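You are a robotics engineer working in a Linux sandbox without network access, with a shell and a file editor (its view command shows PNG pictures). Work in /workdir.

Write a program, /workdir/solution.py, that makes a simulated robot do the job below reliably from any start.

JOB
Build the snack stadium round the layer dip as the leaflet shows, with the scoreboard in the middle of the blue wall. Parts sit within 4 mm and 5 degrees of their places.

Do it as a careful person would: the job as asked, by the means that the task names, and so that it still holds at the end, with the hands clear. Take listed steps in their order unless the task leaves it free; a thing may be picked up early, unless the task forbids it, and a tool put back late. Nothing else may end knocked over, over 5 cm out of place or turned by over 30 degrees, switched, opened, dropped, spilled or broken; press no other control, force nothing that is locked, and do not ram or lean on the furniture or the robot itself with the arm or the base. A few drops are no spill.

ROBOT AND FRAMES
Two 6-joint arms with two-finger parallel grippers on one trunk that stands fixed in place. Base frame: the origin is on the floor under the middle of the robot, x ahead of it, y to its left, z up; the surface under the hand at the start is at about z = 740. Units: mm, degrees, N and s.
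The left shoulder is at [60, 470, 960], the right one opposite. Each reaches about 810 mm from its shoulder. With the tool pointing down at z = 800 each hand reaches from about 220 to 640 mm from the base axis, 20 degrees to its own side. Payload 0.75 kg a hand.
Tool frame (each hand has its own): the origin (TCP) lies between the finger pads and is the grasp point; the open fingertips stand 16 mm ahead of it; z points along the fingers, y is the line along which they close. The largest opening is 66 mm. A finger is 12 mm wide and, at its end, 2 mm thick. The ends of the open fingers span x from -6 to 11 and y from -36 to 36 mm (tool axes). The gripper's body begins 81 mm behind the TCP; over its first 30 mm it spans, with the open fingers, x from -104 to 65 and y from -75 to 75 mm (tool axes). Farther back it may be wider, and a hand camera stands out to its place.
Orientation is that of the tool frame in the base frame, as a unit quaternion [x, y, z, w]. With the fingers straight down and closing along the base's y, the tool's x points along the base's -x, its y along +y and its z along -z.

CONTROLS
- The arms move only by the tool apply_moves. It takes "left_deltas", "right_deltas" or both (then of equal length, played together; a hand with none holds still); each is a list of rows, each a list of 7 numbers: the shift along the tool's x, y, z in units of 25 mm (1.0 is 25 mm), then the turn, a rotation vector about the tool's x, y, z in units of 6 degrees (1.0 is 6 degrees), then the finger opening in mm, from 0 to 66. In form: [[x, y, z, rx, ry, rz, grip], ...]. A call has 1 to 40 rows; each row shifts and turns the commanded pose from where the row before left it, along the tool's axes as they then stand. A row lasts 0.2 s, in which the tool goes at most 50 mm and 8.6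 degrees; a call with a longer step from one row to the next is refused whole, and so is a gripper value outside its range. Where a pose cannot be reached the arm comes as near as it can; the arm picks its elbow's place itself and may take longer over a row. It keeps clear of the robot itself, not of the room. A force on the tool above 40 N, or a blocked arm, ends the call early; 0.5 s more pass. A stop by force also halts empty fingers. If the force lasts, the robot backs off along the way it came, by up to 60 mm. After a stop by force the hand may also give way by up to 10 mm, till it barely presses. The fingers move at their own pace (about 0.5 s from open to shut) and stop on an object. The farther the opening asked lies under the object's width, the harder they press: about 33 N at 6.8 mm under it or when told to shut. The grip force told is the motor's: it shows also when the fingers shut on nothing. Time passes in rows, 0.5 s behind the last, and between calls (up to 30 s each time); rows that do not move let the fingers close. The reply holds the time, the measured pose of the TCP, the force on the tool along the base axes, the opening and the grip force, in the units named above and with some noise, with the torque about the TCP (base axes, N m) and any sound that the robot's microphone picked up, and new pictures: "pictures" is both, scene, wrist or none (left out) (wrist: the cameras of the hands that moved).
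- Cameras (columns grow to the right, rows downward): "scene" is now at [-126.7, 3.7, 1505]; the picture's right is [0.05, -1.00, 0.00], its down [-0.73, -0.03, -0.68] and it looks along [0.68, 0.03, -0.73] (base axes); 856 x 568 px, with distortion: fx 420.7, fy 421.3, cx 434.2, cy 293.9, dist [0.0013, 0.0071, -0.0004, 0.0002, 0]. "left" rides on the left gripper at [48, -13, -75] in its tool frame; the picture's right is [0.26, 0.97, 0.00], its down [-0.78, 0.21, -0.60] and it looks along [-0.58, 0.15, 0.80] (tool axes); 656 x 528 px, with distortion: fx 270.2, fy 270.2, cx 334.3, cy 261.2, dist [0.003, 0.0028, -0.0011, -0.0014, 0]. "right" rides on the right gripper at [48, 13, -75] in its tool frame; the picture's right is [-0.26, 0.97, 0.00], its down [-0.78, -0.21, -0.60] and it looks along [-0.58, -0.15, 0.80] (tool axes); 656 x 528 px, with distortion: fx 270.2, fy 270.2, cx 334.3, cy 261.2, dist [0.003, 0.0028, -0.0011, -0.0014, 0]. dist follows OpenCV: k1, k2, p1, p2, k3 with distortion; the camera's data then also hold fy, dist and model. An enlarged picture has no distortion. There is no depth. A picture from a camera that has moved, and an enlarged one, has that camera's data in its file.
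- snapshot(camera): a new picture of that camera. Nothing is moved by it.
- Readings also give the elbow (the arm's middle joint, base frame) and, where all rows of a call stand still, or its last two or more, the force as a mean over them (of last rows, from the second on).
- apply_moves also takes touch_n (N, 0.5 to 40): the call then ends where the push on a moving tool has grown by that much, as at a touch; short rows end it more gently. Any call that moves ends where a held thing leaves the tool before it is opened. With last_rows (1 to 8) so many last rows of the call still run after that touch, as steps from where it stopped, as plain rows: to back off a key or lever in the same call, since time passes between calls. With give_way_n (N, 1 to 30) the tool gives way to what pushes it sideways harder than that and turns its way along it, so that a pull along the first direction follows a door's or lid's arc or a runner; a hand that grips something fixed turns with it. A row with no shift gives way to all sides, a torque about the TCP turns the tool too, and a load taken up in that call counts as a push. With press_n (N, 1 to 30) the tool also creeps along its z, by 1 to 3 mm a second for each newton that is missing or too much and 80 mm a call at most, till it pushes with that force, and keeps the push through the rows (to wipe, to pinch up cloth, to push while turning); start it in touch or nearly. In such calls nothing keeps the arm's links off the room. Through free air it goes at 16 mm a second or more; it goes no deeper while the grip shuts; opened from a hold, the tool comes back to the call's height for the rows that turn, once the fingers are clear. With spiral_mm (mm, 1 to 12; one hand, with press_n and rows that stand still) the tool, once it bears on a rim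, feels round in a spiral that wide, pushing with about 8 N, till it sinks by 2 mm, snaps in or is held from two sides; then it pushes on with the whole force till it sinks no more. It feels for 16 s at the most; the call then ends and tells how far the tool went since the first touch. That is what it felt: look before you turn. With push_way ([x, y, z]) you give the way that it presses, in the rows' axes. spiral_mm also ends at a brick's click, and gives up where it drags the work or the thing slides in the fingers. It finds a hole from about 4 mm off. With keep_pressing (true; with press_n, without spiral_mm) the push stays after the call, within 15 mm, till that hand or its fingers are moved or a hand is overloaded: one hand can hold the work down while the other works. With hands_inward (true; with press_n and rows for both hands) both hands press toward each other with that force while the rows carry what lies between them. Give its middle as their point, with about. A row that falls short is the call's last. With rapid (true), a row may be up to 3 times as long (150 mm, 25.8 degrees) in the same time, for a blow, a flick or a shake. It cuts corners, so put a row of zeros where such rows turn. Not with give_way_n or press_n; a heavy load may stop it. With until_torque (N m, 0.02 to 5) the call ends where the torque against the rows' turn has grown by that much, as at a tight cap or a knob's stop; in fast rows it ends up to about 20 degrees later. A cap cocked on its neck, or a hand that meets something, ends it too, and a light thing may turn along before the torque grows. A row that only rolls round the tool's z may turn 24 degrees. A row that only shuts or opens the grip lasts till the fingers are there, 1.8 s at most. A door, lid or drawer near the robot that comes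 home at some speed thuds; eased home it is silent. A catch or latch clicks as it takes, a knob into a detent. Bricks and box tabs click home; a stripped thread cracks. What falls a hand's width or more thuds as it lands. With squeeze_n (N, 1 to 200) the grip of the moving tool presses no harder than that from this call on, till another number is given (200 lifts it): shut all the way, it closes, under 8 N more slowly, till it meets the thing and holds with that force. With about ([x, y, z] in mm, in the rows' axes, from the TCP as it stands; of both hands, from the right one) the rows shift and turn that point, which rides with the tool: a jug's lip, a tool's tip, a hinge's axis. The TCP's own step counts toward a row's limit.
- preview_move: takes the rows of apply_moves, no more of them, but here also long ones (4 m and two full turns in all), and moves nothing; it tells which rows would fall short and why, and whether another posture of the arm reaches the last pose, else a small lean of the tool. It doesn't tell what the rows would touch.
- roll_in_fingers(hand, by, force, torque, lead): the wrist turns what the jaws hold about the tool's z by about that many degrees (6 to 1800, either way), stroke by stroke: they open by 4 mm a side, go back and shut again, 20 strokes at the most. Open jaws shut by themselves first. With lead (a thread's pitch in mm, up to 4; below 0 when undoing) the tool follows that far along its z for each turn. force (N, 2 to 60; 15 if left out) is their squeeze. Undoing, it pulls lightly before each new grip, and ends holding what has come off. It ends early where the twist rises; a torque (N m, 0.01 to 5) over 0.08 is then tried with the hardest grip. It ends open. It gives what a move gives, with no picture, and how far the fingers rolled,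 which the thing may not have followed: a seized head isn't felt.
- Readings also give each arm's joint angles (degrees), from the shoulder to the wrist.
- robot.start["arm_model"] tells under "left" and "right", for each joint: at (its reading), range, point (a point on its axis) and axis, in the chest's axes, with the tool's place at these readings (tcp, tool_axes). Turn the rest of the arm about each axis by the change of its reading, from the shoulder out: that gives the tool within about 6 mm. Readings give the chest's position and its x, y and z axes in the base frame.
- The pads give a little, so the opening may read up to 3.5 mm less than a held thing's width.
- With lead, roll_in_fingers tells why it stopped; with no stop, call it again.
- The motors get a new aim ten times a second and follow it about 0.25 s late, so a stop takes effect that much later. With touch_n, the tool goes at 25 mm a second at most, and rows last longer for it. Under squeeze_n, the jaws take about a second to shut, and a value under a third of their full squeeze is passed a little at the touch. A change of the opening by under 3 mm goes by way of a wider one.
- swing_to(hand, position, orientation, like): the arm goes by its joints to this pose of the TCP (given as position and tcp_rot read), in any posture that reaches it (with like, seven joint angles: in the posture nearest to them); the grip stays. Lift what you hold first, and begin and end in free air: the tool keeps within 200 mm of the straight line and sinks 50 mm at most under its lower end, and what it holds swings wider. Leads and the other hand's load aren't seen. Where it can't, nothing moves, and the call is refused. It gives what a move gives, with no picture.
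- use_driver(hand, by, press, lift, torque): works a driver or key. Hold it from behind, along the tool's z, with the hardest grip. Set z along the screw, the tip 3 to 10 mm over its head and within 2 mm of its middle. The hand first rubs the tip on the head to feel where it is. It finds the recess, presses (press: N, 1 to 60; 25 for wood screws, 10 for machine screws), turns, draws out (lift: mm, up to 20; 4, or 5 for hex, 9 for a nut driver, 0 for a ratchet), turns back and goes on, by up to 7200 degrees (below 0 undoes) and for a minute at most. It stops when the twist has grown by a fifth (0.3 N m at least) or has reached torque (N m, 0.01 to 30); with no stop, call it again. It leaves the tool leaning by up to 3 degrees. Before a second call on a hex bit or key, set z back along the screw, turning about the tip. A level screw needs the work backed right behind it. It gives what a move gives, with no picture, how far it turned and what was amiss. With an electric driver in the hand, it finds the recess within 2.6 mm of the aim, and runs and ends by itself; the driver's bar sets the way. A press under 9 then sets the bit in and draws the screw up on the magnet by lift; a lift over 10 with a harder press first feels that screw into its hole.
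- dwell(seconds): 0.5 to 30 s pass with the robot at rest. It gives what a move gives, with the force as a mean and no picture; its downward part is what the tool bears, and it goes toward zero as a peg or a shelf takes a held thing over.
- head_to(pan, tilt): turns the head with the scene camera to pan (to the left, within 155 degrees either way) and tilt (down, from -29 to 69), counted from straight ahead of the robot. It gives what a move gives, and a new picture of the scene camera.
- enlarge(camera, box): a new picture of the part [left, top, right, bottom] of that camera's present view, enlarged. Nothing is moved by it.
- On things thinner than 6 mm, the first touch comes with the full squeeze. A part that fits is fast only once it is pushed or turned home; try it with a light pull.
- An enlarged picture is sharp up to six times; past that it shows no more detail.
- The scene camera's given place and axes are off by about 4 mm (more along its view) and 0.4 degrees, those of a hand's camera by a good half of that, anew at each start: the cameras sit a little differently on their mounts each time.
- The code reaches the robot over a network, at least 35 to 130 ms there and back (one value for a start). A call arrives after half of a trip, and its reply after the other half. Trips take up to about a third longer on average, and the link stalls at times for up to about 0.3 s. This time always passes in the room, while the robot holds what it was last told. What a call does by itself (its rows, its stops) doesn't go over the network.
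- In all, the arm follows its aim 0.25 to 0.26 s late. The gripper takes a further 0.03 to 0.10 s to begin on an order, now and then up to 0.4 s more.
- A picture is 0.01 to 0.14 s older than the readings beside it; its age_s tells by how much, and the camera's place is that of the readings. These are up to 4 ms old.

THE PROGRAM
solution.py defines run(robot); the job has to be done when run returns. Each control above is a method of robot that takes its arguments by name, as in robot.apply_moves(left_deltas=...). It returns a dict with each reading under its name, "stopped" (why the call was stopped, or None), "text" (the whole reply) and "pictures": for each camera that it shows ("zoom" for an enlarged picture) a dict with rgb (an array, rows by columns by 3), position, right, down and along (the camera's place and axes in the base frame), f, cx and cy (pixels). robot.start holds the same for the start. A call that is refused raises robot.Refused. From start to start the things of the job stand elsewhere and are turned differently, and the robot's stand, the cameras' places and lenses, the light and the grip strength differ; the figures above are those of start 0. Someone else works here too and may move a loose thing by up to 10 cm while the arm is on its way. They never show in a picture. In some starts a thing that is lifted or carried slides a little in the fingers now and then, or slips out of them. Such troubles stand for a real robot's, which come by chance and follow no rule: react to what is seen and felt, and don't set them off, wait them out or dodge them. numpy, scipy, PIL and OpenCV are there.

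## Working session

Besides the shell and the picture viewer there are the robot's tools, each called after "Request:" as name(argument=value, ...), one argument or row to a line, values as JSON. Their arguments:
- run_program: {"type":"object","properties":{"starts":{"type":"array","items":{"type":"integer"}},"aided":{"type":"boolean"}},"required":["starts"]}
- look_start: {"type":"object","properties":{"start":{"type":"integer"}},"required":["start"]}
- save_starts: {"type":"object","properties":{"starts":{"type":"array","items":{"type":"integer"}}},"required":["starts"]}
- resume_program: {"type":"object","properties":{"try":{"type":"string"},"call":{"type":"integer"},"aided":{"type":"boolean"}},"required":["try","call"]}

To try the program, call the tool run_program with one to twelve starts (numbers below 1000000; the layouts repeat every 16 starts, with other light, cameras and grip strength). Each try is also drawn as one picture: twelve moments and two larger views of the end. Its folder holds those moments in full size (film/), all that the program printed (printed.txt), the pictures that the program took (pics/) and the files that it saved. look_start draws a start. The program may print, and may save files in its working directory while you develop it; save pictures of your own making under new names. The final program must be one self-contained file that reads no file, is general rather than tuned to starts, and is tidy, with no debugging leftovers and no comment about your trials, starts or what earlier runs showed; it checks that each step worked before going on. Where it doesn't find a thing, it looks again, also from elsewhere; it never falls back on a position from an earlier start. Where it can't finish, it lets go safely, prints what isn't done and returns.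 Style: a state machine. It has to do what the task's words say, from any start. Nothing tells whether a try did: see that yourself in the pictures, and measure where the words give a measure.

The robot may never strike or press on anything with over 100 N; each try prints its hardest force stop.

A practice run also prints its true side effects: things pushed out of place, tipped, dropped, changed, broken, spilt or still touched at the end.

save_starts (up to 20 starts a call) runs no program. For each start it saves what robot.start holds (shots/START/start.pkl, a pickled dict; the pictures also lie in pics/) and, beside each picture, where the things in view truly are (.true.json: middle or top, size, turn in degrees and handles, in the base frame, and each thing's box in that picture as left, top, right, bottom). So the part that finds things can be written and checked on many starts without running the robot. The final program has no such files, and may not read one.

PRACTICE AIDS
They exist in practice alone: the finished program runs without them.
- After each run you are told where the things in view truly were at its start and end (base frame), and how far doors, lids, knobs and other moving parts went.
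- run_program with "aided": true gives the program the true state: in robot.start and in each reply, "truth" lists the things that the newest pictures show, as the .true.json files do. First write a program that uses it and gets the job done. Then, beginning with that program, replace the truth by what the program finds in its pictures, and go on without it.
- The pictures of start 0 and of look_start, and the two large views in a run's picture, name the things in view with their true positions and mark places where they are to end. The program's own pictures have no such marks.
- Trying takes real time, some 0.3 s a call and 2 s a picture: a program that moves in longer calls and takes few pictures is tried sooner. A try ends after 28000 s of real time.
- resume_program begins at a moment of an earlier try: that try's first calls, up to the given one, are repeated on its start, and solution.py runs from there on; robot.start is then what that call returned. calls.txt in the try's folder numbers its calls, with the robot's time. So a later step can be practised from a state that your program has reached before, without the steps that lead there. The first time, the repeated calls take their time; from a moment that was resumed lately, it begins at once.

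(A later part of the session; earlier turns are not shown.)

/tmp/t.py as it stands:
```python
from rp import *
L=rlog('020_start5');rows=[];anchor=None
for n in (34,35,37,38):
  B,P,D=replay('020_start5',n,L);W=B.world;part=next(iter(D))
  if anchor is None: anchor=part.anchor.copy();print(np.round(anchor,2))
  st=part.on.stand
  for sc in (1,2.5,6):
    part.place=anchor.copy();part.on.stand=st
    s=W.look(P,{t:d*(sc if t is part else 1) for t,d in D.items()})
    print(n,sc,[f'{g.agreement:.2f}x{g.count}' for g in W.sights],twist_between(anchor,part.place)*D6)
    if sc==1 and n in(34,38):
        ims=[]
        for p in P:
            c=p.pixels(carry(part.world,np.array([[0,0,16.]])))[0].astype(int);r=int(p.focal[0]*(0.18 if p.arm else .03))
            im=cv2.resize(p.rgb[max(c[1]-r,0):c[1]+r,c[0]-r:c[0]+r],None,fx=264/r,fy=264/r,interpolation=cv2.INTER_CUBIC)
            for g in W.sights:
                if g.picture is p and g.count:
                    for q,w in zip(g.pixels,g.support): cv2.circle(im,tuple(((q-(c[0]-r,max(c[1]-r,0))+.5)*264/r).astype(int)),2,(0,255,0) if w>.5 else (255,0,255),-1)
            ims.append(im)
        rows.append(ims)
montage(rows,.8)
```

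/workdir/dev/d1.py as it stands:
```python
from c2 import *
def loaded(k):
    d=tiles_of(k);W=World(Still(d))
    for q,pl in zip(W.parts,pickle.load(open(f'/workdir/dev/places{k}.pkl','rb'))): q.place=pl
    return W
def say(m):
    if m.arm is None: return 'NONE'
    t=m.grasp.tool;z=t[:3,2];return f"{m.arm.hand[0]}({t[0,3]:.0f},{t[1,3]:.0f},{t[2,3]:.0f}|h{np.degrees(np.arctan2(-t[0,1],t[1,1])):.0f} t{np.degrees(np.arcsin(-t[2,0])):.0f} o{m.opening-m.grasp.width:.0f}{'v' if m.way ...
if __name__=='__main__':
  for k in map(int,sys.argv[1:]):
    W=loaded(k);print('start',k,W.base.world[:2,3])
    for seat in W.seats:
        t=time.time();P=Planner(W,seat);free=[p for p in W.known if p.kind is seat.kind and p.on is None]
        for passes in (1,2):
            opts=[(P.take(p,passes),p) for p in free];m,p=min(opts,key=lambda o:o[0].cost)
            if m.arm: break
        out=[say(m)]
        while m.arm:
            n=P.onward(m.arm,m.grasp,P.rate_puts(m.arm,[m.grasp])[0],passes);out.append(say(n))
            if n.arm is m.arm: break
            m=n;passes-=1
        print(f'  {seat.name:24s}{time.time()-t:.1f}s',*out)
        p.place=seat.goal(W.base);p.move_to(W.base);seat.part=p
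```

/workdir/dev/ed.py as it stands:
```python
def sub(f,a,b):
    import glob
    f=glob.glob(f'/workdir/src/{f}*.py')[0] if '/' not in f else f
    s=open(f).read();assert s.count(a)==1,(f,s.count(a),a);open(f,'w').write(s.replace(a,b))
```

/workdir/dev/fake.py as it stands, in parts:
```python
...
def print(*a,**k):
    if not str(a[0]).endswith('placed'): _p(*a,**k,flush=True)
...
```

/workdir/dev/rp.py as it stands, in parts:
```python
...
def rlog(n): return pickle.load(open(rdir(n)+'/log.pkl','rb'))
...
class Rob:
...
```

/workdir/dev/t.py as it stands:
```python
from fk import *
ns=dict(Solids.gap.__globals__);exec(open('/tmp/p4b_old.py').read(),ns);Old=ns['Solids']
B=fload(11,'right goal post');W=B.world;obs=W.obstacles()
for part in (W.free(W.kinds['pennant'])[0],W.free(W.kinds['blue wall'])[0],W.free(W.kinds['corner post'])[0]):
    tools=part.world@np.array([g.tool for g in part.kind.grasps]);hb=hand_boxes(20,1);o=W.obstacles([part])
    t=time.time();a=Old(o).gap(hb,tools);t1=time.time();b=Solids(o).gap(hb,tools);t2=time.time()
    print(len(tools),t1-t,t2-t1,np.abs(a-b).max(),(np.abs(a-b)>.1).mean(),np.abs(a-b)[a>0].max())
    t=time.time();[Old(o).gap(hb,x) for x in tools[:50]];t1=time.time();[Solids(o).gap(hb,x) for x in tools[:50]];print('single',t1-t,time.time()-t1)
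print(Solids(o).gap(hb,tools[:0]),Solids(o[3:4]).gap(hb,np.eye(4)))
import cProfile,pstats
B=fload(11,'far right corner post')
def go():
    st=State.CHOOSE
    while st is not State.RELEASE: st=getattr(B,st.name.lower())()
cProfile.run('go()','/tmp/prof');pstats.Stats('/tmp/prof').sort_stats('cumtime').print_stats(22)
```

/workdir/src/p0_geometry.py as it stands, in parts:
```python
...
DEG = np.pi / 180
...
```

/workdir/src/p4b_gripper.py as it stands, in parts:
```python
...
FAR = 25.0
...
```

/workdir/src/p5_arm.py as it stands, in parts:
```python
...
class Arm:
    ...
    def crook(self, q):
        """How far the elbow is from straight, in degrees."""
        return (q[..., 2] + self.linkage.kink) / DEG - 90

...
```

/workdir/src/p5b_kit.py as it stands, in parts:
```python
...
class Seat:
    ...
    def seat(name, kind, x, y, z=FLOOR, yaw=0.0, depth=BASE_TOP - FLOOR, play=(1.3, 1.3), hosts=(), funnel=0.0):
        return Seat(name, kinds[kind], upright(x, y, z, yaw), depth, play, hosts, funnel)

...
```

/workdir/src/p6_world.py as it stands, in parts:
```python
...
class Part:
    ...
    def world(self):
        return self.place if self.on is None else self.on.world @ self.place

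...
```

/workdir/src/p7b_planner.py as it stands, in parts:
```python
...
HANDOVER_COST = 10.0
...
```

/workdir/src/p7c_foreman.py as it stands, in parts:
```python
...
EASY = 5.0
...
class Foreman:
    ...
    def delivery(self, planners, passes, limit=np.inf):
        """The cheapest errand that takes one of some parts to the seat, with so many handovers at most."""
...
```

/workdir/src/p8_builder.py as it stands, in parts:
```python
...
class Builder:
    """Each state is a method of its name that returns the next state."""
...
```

```bash
cd /workdir/dev; export OMP_NUM_THREADS=1; python3 - <<'EOF'
from ed import sub
sub('p4b','''        np.minimum.at(result, which, faces + 8)
''','')
sub('p4b','values[faces < result[which]]','values[faces < FAR]')
sub('p7c','''            errand = self.delivery(planners, 0, 2 * EASY)
''','''            errand = self.delivery(planners, 1, HANDOVER_COST + 1.4 * EASY)
''')
EOF
python3 t.py | cut -c1-150 | grep -v '^$' | head -10; cd ../runs; grep -n "ERRAND\|>>>" 021_start22/log.txt | head -4; grep -n -B14 -m1 "ALIGN: the left arm" 021_start27/log.txt | cut -c1-330
```

```text
154 0.023074626922607422 0.008901119232177734 9.552727479800183e-05 0.0 9.552727479800183e-05
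single 0.024109363555908203 0.02812790870666504
434 0.07822561264038086 0.008135557174682617 7.72765599137415e-05 0.0 7.72765599137415e-05
single 0.02589726448059082 0.03644967079162598
240 0.02061915397644043 0.007950067520141602 7.36404071144392e-05 0.0 7.36404071144392e-05
single 0.030582666397094727 0.03658437728881836
[] [25.]
    10 corner post[626. 249.]->aside [39s] l(0,0,74|h-0 t20 o16z)0.5  [1s] l(0,0,74|h-0 t20 o16v)0.2 (array([280., 125.]), 0) 
    37 corner post[280. 125.]->far right corner post [18s] r(0,0,46|h90 t20 o16z)0.2  [0s] r(0,0,46|h90 t20 o16v)0.0  Wed Dec 23 07:22:21 2026    /tmp
         2789884 function calls (2789354 primitive calls) in 59.637 seconds
24:ERRAND dip dish[ 354. -336.]->dip dish cpu8 r(72,0,57|h90 t-0 o16v)1.3
58:>>> dip dish: placed
60:>>> CHOOSE: no blue tray can be brought to its place
67:>>> CHOOSE: no blue tray can be brought to its place
781-      l n0 S s-1.37 e.63 r-.27 P1.24 t.19 h19.3 a10.10
782-      l n2 miss [-0.1  0.5 -4.6  0.2 -0.1 -0.1] F [10.1, -4.8, 2.1] h4.2 a8.22
783-      l n2 miss [-0.2  0.3  3.7  0.1  0.1 -0.1] F [-1.8, 1.1, -6.6] h12.3 a10.01
784-      l n0 S s-.79 e1.54 R.12 P-.44 T.29 h13.6 a2.47
785-      l n0 S s-.07 R.19 P-.08 t.10 h15.4 a1.12
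786-      l n2 miss [ 0.9 -0.9  3.8 -0.4 -0.4 -0.1] F [11.5, -4.3, 1.7] h13.5 a1.88
787-      l n0 S s.08 e-.54 R.05 P.38 T.02 h15.1 a0.53
788-      l n2 miss [-0.6  0.4 -3.1  0.   0.  -0. ] F [-19.1, 8.1, -0.2] h6.3 a0.42
789-    L164 x1 0.3s corner po 0.89x260/0.88x260/0.96x212 [ 0.  -0.1  0.1  0.1 -0.  -0. ] | base 0.74x127/0.99x97/0.73x55 [-0.1  0.1  0.   0.   0.  -0. ] | l[ 0.2 -0.2  0. ]w24.8c[-0.3  0.1 -0.2]c[-0.2  0.1 -0.1] ERR[ 0.7  1.  19.   0.8 -0.8 -0.3] h7.4 a1.42
790-      l n0 S s1.29 e-1.95 R.11 P.09 T-.24 h4.8 a6.41
791-      l n4 miss [ 2.2 -1.5  4.1 -0.6 -0.7 -0. ] F [9.3, -4.0, -0.3] h13.1 a3.13
792-      l n0 S e.25 R-.01 P-.44 T.10 h11.2 a1.42
793-      l n0 S s-.11 e-.08 R-.16 P.03 t.18 h12.8 a1.10
794-      l n0 S s.12 e-.19 R.00 p-.09 T-.08 h12.3 a1.06
795:>>> ALIGN: the left arm stopped: stopped in row 4 (left hand): the force on the tool passed its limit at 40 N (the readings are from after the stop); the commanded pose is now the measured one
```

```bash
cd /workdir/dev; export OMP_NUM_THREADS=1; python3 - <<'EOF'
from ed import sub
sub('p7c','''            errand = self.delivery(planners, 1, HANDOVER_COST + 1.4 * EASY)
''','''            errand = self.delivery(planners, 0, 2 * EASY)
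            if not errand and seat.kind.count == 1:
                errand = self.delivery(planners, 1, HANDOVER_COST + 2 * EASY)
''')
EOF
cd ../runs; grep -n "ERRAND\|>>>\|route" 021_start27/log.txt | sed -n '28,60p' | cut -c1-120; cd ../dev; cat > t.py <<'EOF'
from rp import *
np.set_printoptions(precision=1,suppress=True,linewidth=200)
L=rlog('021_start27');B=Builder(Rob(L['start']));a=B.world.arms[0]
for s in L['sends']:
    if 850<=s[0]<=869 or 950<s[0]<965: print(s[0],s[1],len(s[3]),s[5]/DEG,'crook',round(a.crook(s[5]),1),'aim-q',(s[3][-1]-s[5])/DEG,'min aim crook',a.crook(s[3]).min().round(1),s[8])
EOF
python3 t.py
```

```text
460:   route l(0,0,74|h-90 t10 o16z)10.3 [280. -75. 740.]
472:ERRAND corner post[340. 290.]->aside cpu8 l(0,0,46|h-0 t-0 o16v)0.0
484:   route l(0,0,46|h-0 t-0 o16v)10.9 [280. -25. 740.]
497:ERRAND corner post[419. 479.]->aside cpu7 l(0,0,46|h180 t-0 o16v)0.0
511:   route l(0,0,46|h180 t-0 o16v)15.0 [280.  25. 740.]
524:ERRAND corner post[280. -76.]->aside cpu7 r(0,0,36|h90 t-0 o16v)0.0
539:   route r(0,0,36|h90 t-0 o16v)10.7 [ 280. -100.  740.]
552:ERRAND corner post[279. -27.]->aside cpu9 r(0,0,36|h180 t-0 o16v)0.0
565:   route r(0,0,36|h180 t-0 o16v)11.0 [295. -50. 740.]
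578:ERRAND corner post[279.  22.]->aside cpu8 l(0,0,36|h180 t-0 o16v)0.0
596:   route l(0,0,36|h180 t-0 o16v)10.5 [280.  25. 740.]
609:ERRAND corner post[ 281. -177.]->aside cpu7 r(0,0,36|h-0 t-0 o16v)0.0
622:   route r(0,0,36|h-0 t-0 o16v)11.1 [ 280. -150.  740.]
634:ERRAND corner post[297. -49.]->far left corner post cpu5 l(0,0,74|h-0 t30 o16z)10.7
649:   route l(0,0,74|h-0 t30 o16v)15.0 [280. 100. 740.]
661:ERRAND corner post[281. 100.]->far left corner post cpu5 l(0,0,74|h-0 t30 o16z)10.6
677:   route l(0,0,74|h-0 t30 o16z)10.0 [598.9 107.3 749. ]
795:>>> ALIGN: the left arm stopped: stopped in row 4 (left hand): the force on the tool passed its limit at 40 N (the r
803:   route l(0,0,74|h-0 t30 o16z)15.0 [597.5 108.  749. ]
810:>>> ALIGN: the left arm stopped: stopped in row 4 (left hand): the force on the tool passed its limit at 40 N (the r
818:   route l(0,0,74|h-0 t30 o16z)20.9 [597.6 108.  749. ]
825:>>> ALIGN: the left arm stopped: stopped in row 4 (left hand): the force on the tool passed its limit at 40 N (the r
833:   route l(0,0,74|h-0 t30 o16z)26.9 [597.5 108.  749. ]
840:>>> ALIGN: the left arm stopped: stopped in row 5 (left hand): the force on the tool passed its limit at 40 N (the r
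848:   route r(0,0,36|h180 t80 o16z)37.8 [429.5   0.8 912.8]
866:   route l(0,0,74|h180 t-30 o16z)26.5 [350.    0.  912.8]
886:   route l(0,0,74|h180 t-30 o16z)14.3 [597.6 108.  749. ]
947:>>> far left corner post: placed
949:ERRAND corner post[282.  23.]->far right corner post cpu6 r(0,0,46|h90 t20 o16z)0.1
966:   route r(0,0,46|h90 t20 o16v)0.0 [ 598. -218.  749.]
989:>>> far right corner post: placed
991:ERRAND corner post[283. -97.]->near left corner post cpu7 l(0,0,46|h-90 t20 o16z)0.1
1007:   route l(0,0,46|h-90 t20 o16v)0.0 [357.7 107.9 749. ]
850 ALIGN 2 [-25.6  66.5  21.8 -28.9  76.3  65.2] crook 10.6 aim-q [-0.2 -4.1  4.8 -0.4 -2.7  1.1] min aim crook 15.4 [16.6, -7.8, -2.2]
851 ALIGN 2 [-25.6  68.4  23.4 -28.9  75.4  65.8] crook 12.2 aim-q [-0.2 -2.1  3.2 -0.4 -1.8  0.5] min aim crook 15.4 [9.3, -4.5, 2.0]
852 ALIGN 2 [-25.6  67.7  23.1 -28.8  76.1  65.6] crook 11.9 aim-q [-0.2 -4.   3.5 -0.4 -2.5  0.7] min aim crook 15.4 [21.0, -9.5, -4.2]
853 ALIGN 8 [-25.6  66.3  23.7 -29.1  77.   65.8] crook 12.5 aim-q [-0.2 -2.5  2.9 -0.2 -2.1  0.5] min aim crook 15.4 [12.5, -5.7, 1.6]
854 ALIGN 2 [-25.6  67.1  24.8 -29.   76.1  66.3] crook 13.6 aim-q [-0.2 -1.8  1.8 -0.3 -1.2 -0.1] min aim crook 15.4 [10.1, -4.8, 2.1]
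855 ALIGN 2 [-25.6  66.8  24.  -28.9  77.   66. ] crook 12.8 aim-q [-0.2 -3.8  2.6 -0.4 -2.   0.3] min aim crook 15.4 [-1.8, 1.1, -6.6]
856 ALIGN 8 [-25.6  66.   25.5 -28.8  74.9  66.2] crook 14.3 aim-q [-0.2 -2.9  1.1 -0.4 -0.9  0.1] min aim crook 15.4 [11.3, -5.9, -5.0]
857 ALIGN 8 [-25.6  65.9  25.5 -28.9  74.3  66.3] crook 14.3 aim-q [-0.2 -2.8  1.1 -0.5 -1.1 -0. ] min aim crook 15.4 [0.0, -1.0, -6.5]
858 ALIGN 2 [-25.6  66.2  25.3 -29.1  74.2  66.5] crook 14.1 aim-q [-0.2 -1.6  1.3 -0.3 -1.  -0.2] min aim crook 15.4 [11.5, -4.3, 1.7]
859 ALIGN 8 [-25.6  66.3  24.8 -29.   74.9  66.3] crook 13.6 aim-q [-0.2 -1.9  1.8 -0.5 -1.5  0.2] min aim crook 15.4 [-10.9, 5.3, 1.4]
860 ALIGN 2 [-25.6  66.4  26.1 -29.1  74.1  66.8] crook 14.9 aim-q [-0.2 -1.3  0.5 -0.4 -0.7 -0.2] min aim crook 15.4 [-19.1, 8.1, -0.2]
864 ALIGN 8 [-25.6  67.3  24.7 -29.   73.9  66.5] crook 13.5 aim-q [-0.2 -2.4  1.9 -0.5 -1.4  0.5] min aim crook 15.4 [9.2, -4.4, -0.8]
865 ALIGN 4 [-25.7  67.9  21.8 -28.7  75.9  65.5] crook 10.6 aim-q [-0.3 -1.7  1.1 -0.1 -0.9 -0.1] min aim crook 11.7 [9.3, -4.0, -0.3]
866 ALIGN 8 [-25.7  67.9  22.1 -28.5  76.1  65.3] crook 10.9 aim-q [-0.2 -1.9  1.  -0.4 -0.8  0.1] min aim crook 11.9 [3.3, -2.0, -1.7]
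867 ALIGN 8 [-25.7  67.8  22.  -28.6  76.4  65.5] crook 10.8 aim-q [-0.2 -1.7  1.1 -0.2 -1.  -0. ] min aim crook 11.9 [-14.8, 7.8, -0.2]
868 ALIGN 8 [-25.7  67.9  21.8 -28.4  76.3  65.1] crook 10.6 aim-q [-0.2 -1.9  1.3 -0.3 -0.9  0.3] min aim crook 11.9 [13.8, -6.0, 1.0]
869 ALIGN 8 [-25.7  67.   18.  -28.8  77.8  64.4] crook 6.8 aim-q [-0.2 -1.   5.1  0.1 -2.3  0.9] min aim crook 11.9 [8.6, -4.0, 1.0]
954 GRASP 6 [  29.4   53.3   58.    80.4   87.4 -105.9] crook 46.8 aim-q [ 0.  -1.4  1.4  0.8 -0.5 -0.7] min aim crook 46.9 [-1.8, -2.4, 3.5]
958 GRASP 3 [  29.    53.4   58.2   80.6   87.1 -106.2] crook 47.0 aim-q [-0.3 -1.2  1.2  0.7 -0.3 -0.7] min aim crook 48.0 [-2.3, -2.3, 2.9]
959 GRASP 3 [  29.3   53.4   58.2   80.8   87.8 -106.2] crook 47.0 aim-q [ 0.1 -3.   1.2  0.6 -0.1 -0.7] min aim crook 48.1 [11.6, 6.2, -5.3]
960 GRASP 8 [  32.8   54.3   57.9   82.    84.3 -106.3] crook 46.7 aim-q [ 0.1 -1.4  0.8  0.7 -0.7 -0.6] min aim crook 47.5 [-13.2, -10.0, 3.2]
961 GRASP 2 [  32.8   54.4   57.9   82.1   83.9 -106.6] crook 46.7 aim-q [ 0.1 -1.5  0.8  0.6 -0.2 -0.4] min aim crook 47.5 [6.9, 2.9, 0.3]
962 TAKE_OVER 1 [-50.5  34.3  57.2  -5.3  64.    8.4] crook 46.0 aim-q [-0.7 -1.1  0.2 -0.2 -0.6 -0.3] min aim crook 46.1 [-0.7, 3.4, -0.8]
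963 TAKE_OVER 2 [-51.1  34.3  57.5  -5.3  63.6   8.1] crook 46.3 aim-q [-0.1 -1.1 -0.1 -0.1 -0.2 -0. ] min aim crook 46.1 [6.8, -7.3, 4.4]
964 TAKE_OVER 9 [-51.5  28.8  56.8  -5.3  71.    8. ] crook 45.6 aim-q [ 0.  -2.2 -0.7 -0.2 -0.1  0.1] min aim crook 44.9 [0.3, -1.2, -6.2]
```

```bash
cd /workdir; ls; wc -l src/*.py; ls dev; ls runs | tail -20; cat dev/var.py; cat dev/mk.sh
```

```text
dev
lay.py
pics
runs
shots
solution.py
src
start0
v
    96 src/p0_geometry.py
   119 src/p1_shapes.py
   131 src/p2_parts.py
   297 src/p3_vision.py
    92 src/p3b_search.py
    98 src/p4_kinematics.py
    95 src/p4b_gripper.py
   275 src/p5_arm.py
   169 src/p5b_kit.py
   392 src/p6_world.py
   105 src/p7_motion.py
   173 src/p7b_planner.py
   225 src/p7c_foreman.py
    39 src/p7d_aiming.py
   574 src/p8_builder.py
  2880 total
D4.pkl
a1.py
a10.py
a11.py
a2.py
a3.py
a4.py
a5.py
a6.py
a7.py
a8.py
a9.py
b1.py
b10.py
b11.py
b12.py
b13.py
b14.py
b2.py
b3.py
b4.py
b5.py
b6.py
b7.py
b8.py
b9.py
c1.py
c2.py
c3.py
cal7.pkl
d1.py
d2.py
d3.py
d4.py
d5.py
d6.py
dry.py
e.py
e1.py
e2.py
e3.py
e4.py
e5.py
e6.py
e7.py
e8.py
ed.py
edges7.pkl
edit.py
err7.pkl
explib.py
f1.py
fake.py
fk.py
fk0.pkl
fk1.pkl
fk11.pkl
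fk2.pkl
fk3.pkl
fk4.pkl
fk5.pkl
fk7.pkl
fk9.pkl
g1.py
g2.py
g3.py
g4.py
g5.py
g6.py
h1.py
h2.py
h3.py
h4.py
kin.py
lib.py
log.py
mk.sh
mkv.py
o1
o2
ov.sh
pano.py
places0.pkl
places1.pkl
places10.pkl
places11.pkl
places12.pkl
places13.pkl
places14.pkl
places15.pkl
places2.pkl
places3.pkl
places4.pkl
places5.pkl
places6.pkl
places7.pkl
places8.pkl
places9.pkl
plot.py
rp.py
sl.sh
snap
stop1.py
t.py
t0.py
t1.py
var.py
view.py
vl.py
x1.py
xlib.py
019_start5
019_start6
019_start7
020_start2
020_start5
020_start6
020_start7
020_start9
021_start16
021_start17
021_start18
021_start19
021_start21
021_start22
021_start23
021_start24
021_start25
021_start26
021_start27
021_start28
G.stop=lambda B,name:name in('choose','recover','back_off') and (B.setbacks>=6 or time.time()-G.t0>5400)
#!/bin/bash
cd /workdir; cat src/p*.py "$@" > solution.py
```

```bash
cd /workdir; cat src/p7c*.py
```

```text
# ---------------------------------------------------------------------------
# Errands: what to do next, so that every part and every seat is within reach
# ---------------------------------------------------------------------------

EASY = 5.0
PULLS = (24.0, 43.0)
SITE = np.array([box(185, 142, (0, BASE_TOP)), box(179, 136, (0, 160))])
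SPARE_SPOTS = np.array([(x, y, 0.0) for x in range(250, 581, 15) for y in range(-500, 651, 25)])


@dataclass
class Errand:
    """A part to be taken by a move, and then seated, dragged to an end pose, or else put aside."""
    part: Part
    move: Move
    seat: Seat = None
    planner: Planner = None
    passes: int = 0
    end: np.ndarray = None
    turn: np.ndarray = None
    held: Grasp = None
    hold: np.ndarray = None
    routes: int = 0
    misses: int = 0
    slope: float = 0.0
    lesson: float = 0.0
    offset: tuple = (0.0, 0.0)


def dragged(part, point, pull):
    """Where a flat part ends when it is pulled over the table by one of its points."""
    lever = carry(part.world, point) * (1, 1, 0) - part.world[:3, 3] * (1, 1, 0)
    size = 0.27 * np.linalg.norm(np.ptp(part.shape.bounds, axis=0)[:2])
    turn = np.cross(lever, pull) / (size ** 2 + lever @ lever)
    return nudged(part.world, np.r_[pull - np.cross(turn, lever), turn])


class Foreman:
    def __init__(self, world):
        self.world = world
        self.reserved = []
        self.base_plan = None
        self.prepared = False

    def next_errand(self, seat):
        """An errand on the way to filling a seat, or None if there is no way."""
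        errand = None if self.prepared else self.base_errand() or self.stranded_errand()
        self.prepared = errand is None
        if errand:
            return errand
        world, planners = self.world, self.planners(seat)
        if seat.kind.pinches:
            errand = self.delivery(planners, 0, 2 * EASY)
            if not errand and seat.kind.count == 1:
                errand = self.delivery(planners, 1, HANDOVER_COST + 2 * EASY)
            for part in sorted(world.free(seat.kind), key=lambda part: (part.shifts, abs(part.world[1, 3] - world.base.world[1, 3]))):
                errand = errand or self.fetching(part)
        return errand or self.delivery(planners, 1) or self.delivery(planners, 2) or self.unblocking(seat)

    def planners(self, seat, away=()):
        """A planner for each free part. Of a pair, the choice of one also decides which is left for the other seat."""
        world, last = self.world, self.last_seat(seat.kind)
        planners = [Planner(world, seat, world.obstacles([part, *away]), part) for part in world.free(seat.kind)]
        if seat.kind.count == len(planners) == 2 and last is not seat:
            for planner, other in zip(planners, planners[::-1]):
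                planner.aftermath = min(Planner(world, last, self.foreseen(last), other.part).take(1).cost, 60)
        return planners

    def unblocking(self, seat):
        """Put aside a small part that stands in the way of a delivery."""
        small = [part for part in self.small_parts if part.kind is not seat.kind]
        ideal = small and self.delivery(self.planners(seat, small), 2)
        if not ideal:
            return None
        self.reserved += ideal.move.swept
        return self.fetching(min(small, key=lambda part: Solids(ideal.move.swept).gap(part.shape.solid, part.world)[0]))

    def delivery(self, planners, passes, limit=np.inf):
        """The cheapest errand that takes one of some parts to the seat, with so many handovers at most."""
        best = None
        for planner in planners:
            move = planner.take(passes, limit - planner.aftermath)
            if move.cost + planner.aftermath < limit:
                best, limit = Errand(planner.part, move, planner.seat, planner, passes), move.cost + planner.aftermath
        return best

    def foreseen(self, seat):
        """What will stand about when a seat's turn comes, less the free parts of its own kind."""
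        world = self.world
        earlier = world.seats[:world.seats.index(seat)]
        used = [part for part in world.known if any(part.kind is other.kind for other in (*earlier, seat))]
        return world.obstacles(used) + [(other.kind.shape.solid, other.goal(world.base)) for other in earlier]

    def last_seat(self, kind):
        return [seat for seat in self.world.seats if seat.kind is kind][-1]

    @property
    def small_parts(self):
        return [part for part in self.world.known if part.kind.pinches and part.on is None]

    # Bringing the far seats within reach

    def awkwardness(self, place, limit=np.inf):
        """How hard the far seats would be to fill if the base stood at this place."""
        world, total = self.world, 0.0
        for seat in reversed([seat for seat in world.seats if seat.place[1, 3] > 0]):
            built = [(other.kind.shape.solid, place @ other.place) for other in world.seats[:world.seats.index(seat)]]
            moved = replace(seat, place=inverse(world.base.world) @ place @ seat.place)
            planner = Planner(world, moved, world.room() + built + [(world.base.shape.solid, place)])
            total += np.clip(min(planner.least_costs(arm, 0).min() for arm in world.arms) - EASY, 0, 100)
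            if total >= limit:
                break
        return total

    def plan_base(self):
        """The grasps and the end pose for drawing the base nearer, if that is worth while."""
        world, base = self.world, self.world.base
        others = Solids(world.things([base, *self.small_parts]))
        best, plan = self.awkwardness(base.world) - EASY, ()
        for pull, x in itertools.product(PULLS, (0, 60, -60)):
            grasps = [grasp for grasp in base.kind.grasps if grasp.tool[0, 3] == x]
            end = dragged(base, grasps[0].tool[:3, 3], -pull * X)
            if best > 0 and others.gap(SITE, end)[0] > 4:
                cost = self.awkwardness(end, best)
                if cost < best:
                    best, plan = cost - 1, (grasps, end)
        return plan

    def base_errand(self):
        if self.base_plan is None:
            self.base_plan = self.plan_base()
        return self.handling(self.world.base, *self.base_plan) if self.base_plan and not self.world.base.shifts else None

    # Bringing the far parts within reach

    def stranded_errand(self):
        """Fetch a part that the growing stadium would cut off."""
        for part in sorted(self.small_parts, key=lambda part: part.place[0, 3]):
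            seat = self.last_seat(part.kind)
            later = self.grip(part, part.kind.grasps, self.foreseen(seat))
            errand = later.cost > EASY and self.fetching(part)
            if errand:
                return errand
        return None

    def fetching(self, part, depth=0):
        """Put a small part aside, after drawing the holder back if it is in the hand's way."""
        world, holder = self.world, self.world.holder
        if part not in self.small_parts or part.shifts > 1 or depth > 2:
            return None
        grasps = part.kind.grasps + part.kind.pinches
        best, end = self.grip(part, grasps, world.obstacles(self.small_parts)).cost, None
        if holder.place is not None and not holder.shifts:
            group = [holder, *world.riders(holder)]
            others = Solids(world.things(self.small_parts + group) + [(SITE, world.base.world)])
            for pull in PULLS:
                shift = -pull * holder.world[:3, 0] * np.sign(holder.world[0, 0])
                moved = [(other.shape.solid, shifted(other.world, shift)) for other in group]
                if best > EASY and min(others.gap(*solid)[0] for solid in moved) > 3:
                    cost = self.grip(part, grasps, world.obstacles(self.small_parts + group) + moved).cost
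                    if cost < best - 3:
                        best, end = cost, shifted(holder.world, shift)
        return end is not None and self.handling(holder, holder.kind.grasps, end, depth) or self.handling(part, grasps, None, depth)

    def grip(self, part, grasps, obstacles, end=None):
        """The best move to take a part, or to drag it to an end pose and leave it there."""
        riding = [rider.shape.solid for rider in self.world.riders(part)]
        staying = [(boxes, place) for boxes, place in obstacles if not any(boxes is solid for solid in riding)]
        moves = []
        for arm in self.world.arms:
            taking = rate_moves(arm, part.shape, grasps, part.world, obstacles, part.rise * (end is None))
            leaving = taking if end is None else rate_moves(arm, part.shape, grasps, end, staying, 0)
            moves += [replace(move, cost=max(move.cost, last.cost) + part.holding(arm, move.grasp))
                      for move, last in zip(taking, leaving) if move.arm and last.arm]
        return cheapest(moves)

    def handling(self, part, grasps, end=None, depth=0):
        """The errand to drag a part or put it aside, or one that first clears the way for that."""
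        world = self.world
        small = [other for other in self.small_parts if other is not part]
        ideal, actual = (self.grip(part, grasps, world.obstacles([part, *away]), end) for away in (small, []))
        if not ideal.arm:
            return None
        places = [part.world] if end is None else [part.world, end]
        swept = [solid for place in places for solid in replace(ideal, place=place).swept]
        run_over = [] if end is None else [other for other in small if Solids(solids_of([other])).gap(part.shape.solid, end)[0] < 8]
        if not run_over and actual.cost <= ideal.cost + 2:
            return Errand(part, actual, end=end)
        self.reserved += swept + [(part.shape.solid, places[-1])]
        nearest = min(run_over or small, key=lambda other: Solids(swept).gap(other.shape.solid, other.world)[0])
        return self.fetching(nearest, depth + 1) or (Errand(part, actual, end=end) if actual.arm and not run_over else None)

    def spare_move(self, part, arm, held):
        """Where a hand can leave a part on the table so that it is easy to take on to its seat."""
        world = self.world
        seat = world.next_seat
        seat, detour = (seat, 3 * EASY) if seat.kind is part.kind else (self.last_seat(part.kind), 3 * EASY / part.kind.count)
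        radius = np.abs(part.shape.bounds[:, :2]).max()
        spots = SPARE_SPOTS[world.bare(SPARE_SPOTS, 0.5 * radius + 12)]
        places = shifted(upright(z=TABLE), spots)[:, None] @ np.array([upright(yaw=yaw) for yaw in range(0, 360, 15)])
        gaps = Solids(world.things([part]) + self.reserved).gap(part.shape.solid, places)
        room = Solids(world.obstacles([part])).gap(hand_boxes(held.width + 2 * PLAYS[1], arm.side), places @ held.tool)
        crowding = (closeness((gaps - 8) / 2) + closeness(room)).reshape(places.shape[:2])
        planner = Planner(world, seat, self.foreseen(seat))
        bounds = {taker: planner.holding[taker] + np.minimum(planner.finish[taker], detour) for taker in world.arms}
        wanted = {taker: np.argsort(bounds[taker])[:24] for taker in world.arms}
        bounds = {taker: bounds[taker][wanted[taker]] for taker in world.arms}
        costs = crowding + arm.strain(places @ held.tool) + np.min(
            [taker.strain(places @ part.kind.grasps[index].tool) + bound
             for taker in world.arms for index, bound in zip(wanted[taker], bounds[taker])], axis=0).clip(max=50)
        options = [(row, column) for row in range(len(spots)) for column in np.argsort(costs[row])[:4]]
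        best = Move()
        for option in sorted(options, key=costs.__getitem__)[:200]:
            if costs[option] >= best.cost - GOOD_ENOUGH:
                break
            place = places[option]
            move = rate_moves(arm, part.shape, [held], place, world.obstacles([part]), LIFT)[0]
            if move.arm:
                obstacles = planner.obstacles + solids_of([other for other in world.free(part.kind) if other is not part])
                again = min(taking.cost + bound for taker in world.arms for taking, bound in zip(rate_moves(
                    taker, part.shape, [part.kind.grasps[index] for index in wanted[taker]], place, obstacles, part.rise), bounds[taker]))
                best = cheapest([best, replace(move, cost=move.cost + crowding[option] + min(again, 50))])
        return best
```

```bash
cd /workdir; cat src/p7b*.py
```

```text
# ---------------------------------------------------------------------------
# Planning: which hand takes a part, by which grasp, and where the other takes it over
# ---------------------------------------------------------------------------

LEAST_GAP = 1.5
PLAYS = (8.0, 5.0, 3.0, 2.0)
WAY_OUT = np.array([0.0, 12, 26, 45, 70])
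LIFT = 12.0
HANDOVER_COST = 10.0
GOOD_ENOUGH = 0.7
HANDOVER_SPOTS = np.array([(x, y, 0.0) for x in (350, 430) for y in (-90, 0, 90)])
LEVEL_TURNS = turn_about(2, np.arange(0, 360, 10) * DEG)
ANY_TURNS = np.array([turn_about(2, yaw * DEG) @ turn_about(1, lean * DEG) @ turn_about(2, spin)
                      for lean, count in ((0, 1), (25, 6), (50, 8), (75, 12), (100, 12), (125, 8))
                      for spin in np.arange(count) * 2 * np.pi / count for yaw in range(0, 360, 20)])


def closeness(gap):
    """The cost of passing things at this gap."""
    return np.where(gap < LEAST_GAP, np.inf, (np.maximum(8 - gap, 0) / 3) ** 2)


@dataclass
class Move:
    """A hand takes or leaves a part at a pose, with this opening, coming or going along this way."""
    cost: float = np.inf
    arm: Arm = None
    grasp: Grasp = None
    place: np.ndarray = None
    opening: float = WIDEST
    way: np.ndarray = None

    @property
    def tool(self):
        return self.place @ self.grasp.tool

    def backed(self, distance):
        return shifted(self.tool, self.way * distance)

    def resembles(self, arm, grasp):
        return arm is self.arm and max(gap_between(grasp.tool, self.grasp.tool)) < 12

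    @property
    def swept(self):
        return [(hand_boxes(self.opening, self.arm.side), self.backed(distance)) for distance in WAY_OUT]


def cheapest(moves):
    return min(moves, key=lambda move: move.cost, default=Move())


def rate_moves(arm, shape, grasps, place, obstacles, rise):
    """For each grasp, the best move at a pose of the part, which also has to rise from there."""
    moves = [Move() for _ in grasps]
    tools = place @ np.array([grasp.tool for grasp in grasps])
    effort = np.maximum(arm.strain(tools), arm.strain(shifted_each(tools, Z * rise)))
    effort[lowest(body_boxes(arm.side), tools) < TABLE + 25] = np.inf
    others, everything = Solids(obstacles), Solids([*obstacles, (shape.solid, place)])
    widths = [(grasp.width, (grasp.squared or grasp).width) for grasp in grasps]
    for width, last in set(widths):
        live = np.flatnonzero(np.isfinite(effort) & [pair == (width, last) for pair in widths])
        shut = hand_boxes(last, arm.side)
        live = live[others.gap(shut, tools[live]) >= LEAST_GAP]
        rising = least_gap(others, shut, tools[live], Z, np.linspace(0, rise, 4))
        for play, ways in itertools.product(PLAYS, (np.tile(Z, (len(live), 1)), -tools[live, :3, 2])):
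            opening = min(width + 2 * play, WIDEST)
            gaps = np.minimum(rising, least_gap(everything, hand_boxes(opening, arm.side), tools[live], ways, WAY_OUT))
            costs = closeness(gaps) + np.maximum(effort[live], arm.strain(shifted_each(tools[live], ways * 45)))
            for index, cost, way in zip(live, costs, ways):
                if cost < moves[index].cost:
                    moves[index] = Move(cost, arm, grasps[index], place, opening, way)
    return moves


def shifted_each(tools, shifts):
    result = tools.copy()
    result[:, :3, 3] += shifts
    return result


def least_gap(solids, boxes, tools, ways, distances):
    return np.min([solids.gap(boxes, shifted_each(tools, ways * distance)) for distance in distances], axis=0)


class Planner:
    """The cheapest ways into one seat, for a part or for any of its kind."""

    def __init__(self, world, seat, obstacles, part=None):
        self.world, self.seat, self.kind, self.obstacles = world, seat, seat.kind, obstacles
        self.part = part or Part(self.kind)
        self.aftermath = 0.0
        self.puts = {arm: self.rate_puts(arm, self.kind.grasps) for arm in world.arms}
        self.holding = {arm: np.array([self.part.holding(arm, grasp) for grasp in self.kind.grasps]) for arm in world.arms}
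        self.finish = {arm: np.array([move.cost for move in self.puts[arm]]) for arm in world.arms}

    def rate_puts(self, arm, grasps):
        goal = self.seat.goal(self.world.base)
        options = [rate_moves(arm, self.kind.shape, grasps, goal @ upright(yaw=yaw), self.obstacles, self.seat.depth + LIFT)
                   for yaw in range(0, 360, self.kind.period)]
        return [replace(move, cost=move.cost + self.part.guiding(arm, grasp))
                for grasp, move in zip(grasps, map(cheapest, zip(*options)))]

    def least_costs(self, arm, passes):
        """For each grasp, a lower bound on the cost from holding the part to having it seated."""
        onward = HANDOVER_COST + self.least_costs(self.world.other(arm), passes - 1).min() if passes else np.inf
        return self.holding[arm] + np.minimum(self.finish[arm], onward)

    def take(self, passes, limit=np.inf):
        """The best way to pick the part up, with the cost of all that follows."""
        part, options = self.part, []
        for arm in self.world.arms:
            moves = rate_moves(arm, part.shape, self.kind.grasps, part.world, self.obstacles, part.rise)
            options += [(move.cost + bound, move, put)
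                        for move, bound, put in zip(moves, self.least_costs(arm, passes), self.puts[arm]) if move.arm]
        best = Move()
        for bound, move, put in sorted(options, key=lambda option: option[0])[:80]:
            limit = min(limit, best.cost - GOOD_ENOUGH)
            if bound >= limit:
                break
            spent = move.cost + part.holding(move.arm, move.grasp)
            rest = self.onward(move.arm, move.grasp, put, passes, limit - spent)
            best = cheapest([best, replace(move, cost=spent + rest.cost)])
        return best

    def onward(self, giver, held, put, passes, limit=np.inf):
        """From a hold: to put the part in its seat, or the other hand's move to take it over."""
        if not passes:
            return put
        best, taker = put, self.world.other(giver)
        bounds = HANDOVER_COST + self.least_costs(taker, passes - 1)
        live = np.flatnonzero(bounds < min(best.cost, limit))
        crowding = self.crowding(giver, held, taker, [self.kind.grasps[index] for index in live])
        for bound, index, crowded in sorted(zip(bounds[live] + crowding, live, crowding))[:30 // passes ** 2]:
            if bound >= min(best.cost, limit):
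                break
            move = self.meeting(giver, held, taker, self.kind.grasps[index])
            spent = HANDOVER_COST + crowded + move.cost + self.holding[taker][index]
            if spent < min(best.cost, limit):
                rest = self.onward(taker, move.grasp, self.puts[taker][index], passes - 1, min(best.cost, limit) - spent)
                best = cheapest([best, replace(move, cost=spent + rest.cost)])
        return best

    def crowding(self, giver, held, taker, grasps):
        """The cost of both hands being on the part, while one comes and the other goes."""
        if not grasps:
            return np.zeros(0)
        tools = np.array([grasp.tool for grasp in grasps])
        staying = Solids([(hand_boxes(held.width, giver.side), held.tool)])
        coming = least_gap(staying, hand_boxes(max(grasp.width for grasp in grasps) + 2 * PLAYS[0], taker.side),
                           tools, -tools[:, :3, 2], WAY_OUT)
        going = Solids([(hand_boxes(held.width + 2 * PLAYS[0], giver.side), held.tool @ pose(-Z * way)) for way in WAY_OUT])
        return closeness(np.minimum(coming, going.gap(hand_boxes(min(grasp.width for grasp in grasps), taker.side), tools)) - 2)

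    def meeting(self, giver, held, taker, grasp):
        """The best pose of the part in the air between the two hands."""
        turns = LEVEL_TURNS if self.kind.level else ANY_TURNS
        turns = turns[(turns @ (grasp.tool - held.tool)[:3, 2])[:, 1] * giver.side > 0.6]
        places = np.tile(np.eye(4), (len(turns), len(HANDOVER_SPOTS), 1, 1))
        places[..., :3, :3] = turns[:, None]
        places[..., :3, 3] = HANDOVER_SPOTS - (turns @ (held.tool + grasp.tool)[:3, 3] / 2)[:, None]
        places = places.reshape(-1, 4, 4)
        if not len(places):
            return Move()
        hand = hand_boxes(WIDEST)
        places[:, 2, 3] += self.world.headroom + 3 - np.min(
            [lowest(hand, places @ held.tool), lowest(hand, places @ grasp.tool), lowest(self.kind.shape.solid, places)], axis=0)
        costs = giver.strain(places @ held.tool) + (1 - places[:, 2, 2]) + np.maximum(
            taker.strain(places @ grasp.tool), taker.strain(places @ grasp.tool @ pose(-Z * WAY_OUT[-1])))
        costs += np.maximum(giver.strain(places @ held.tool @ pose(-Z * WAY_OUT[-1])) - 1, 0)
        place = places[np.argmin(costs)]
        return Move(costs.min(), taker, grasp, place, min(grasp.width + 2 * PLAYS[0], WIDEST), -(place @ grasp.tool)[:3, 2])
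```

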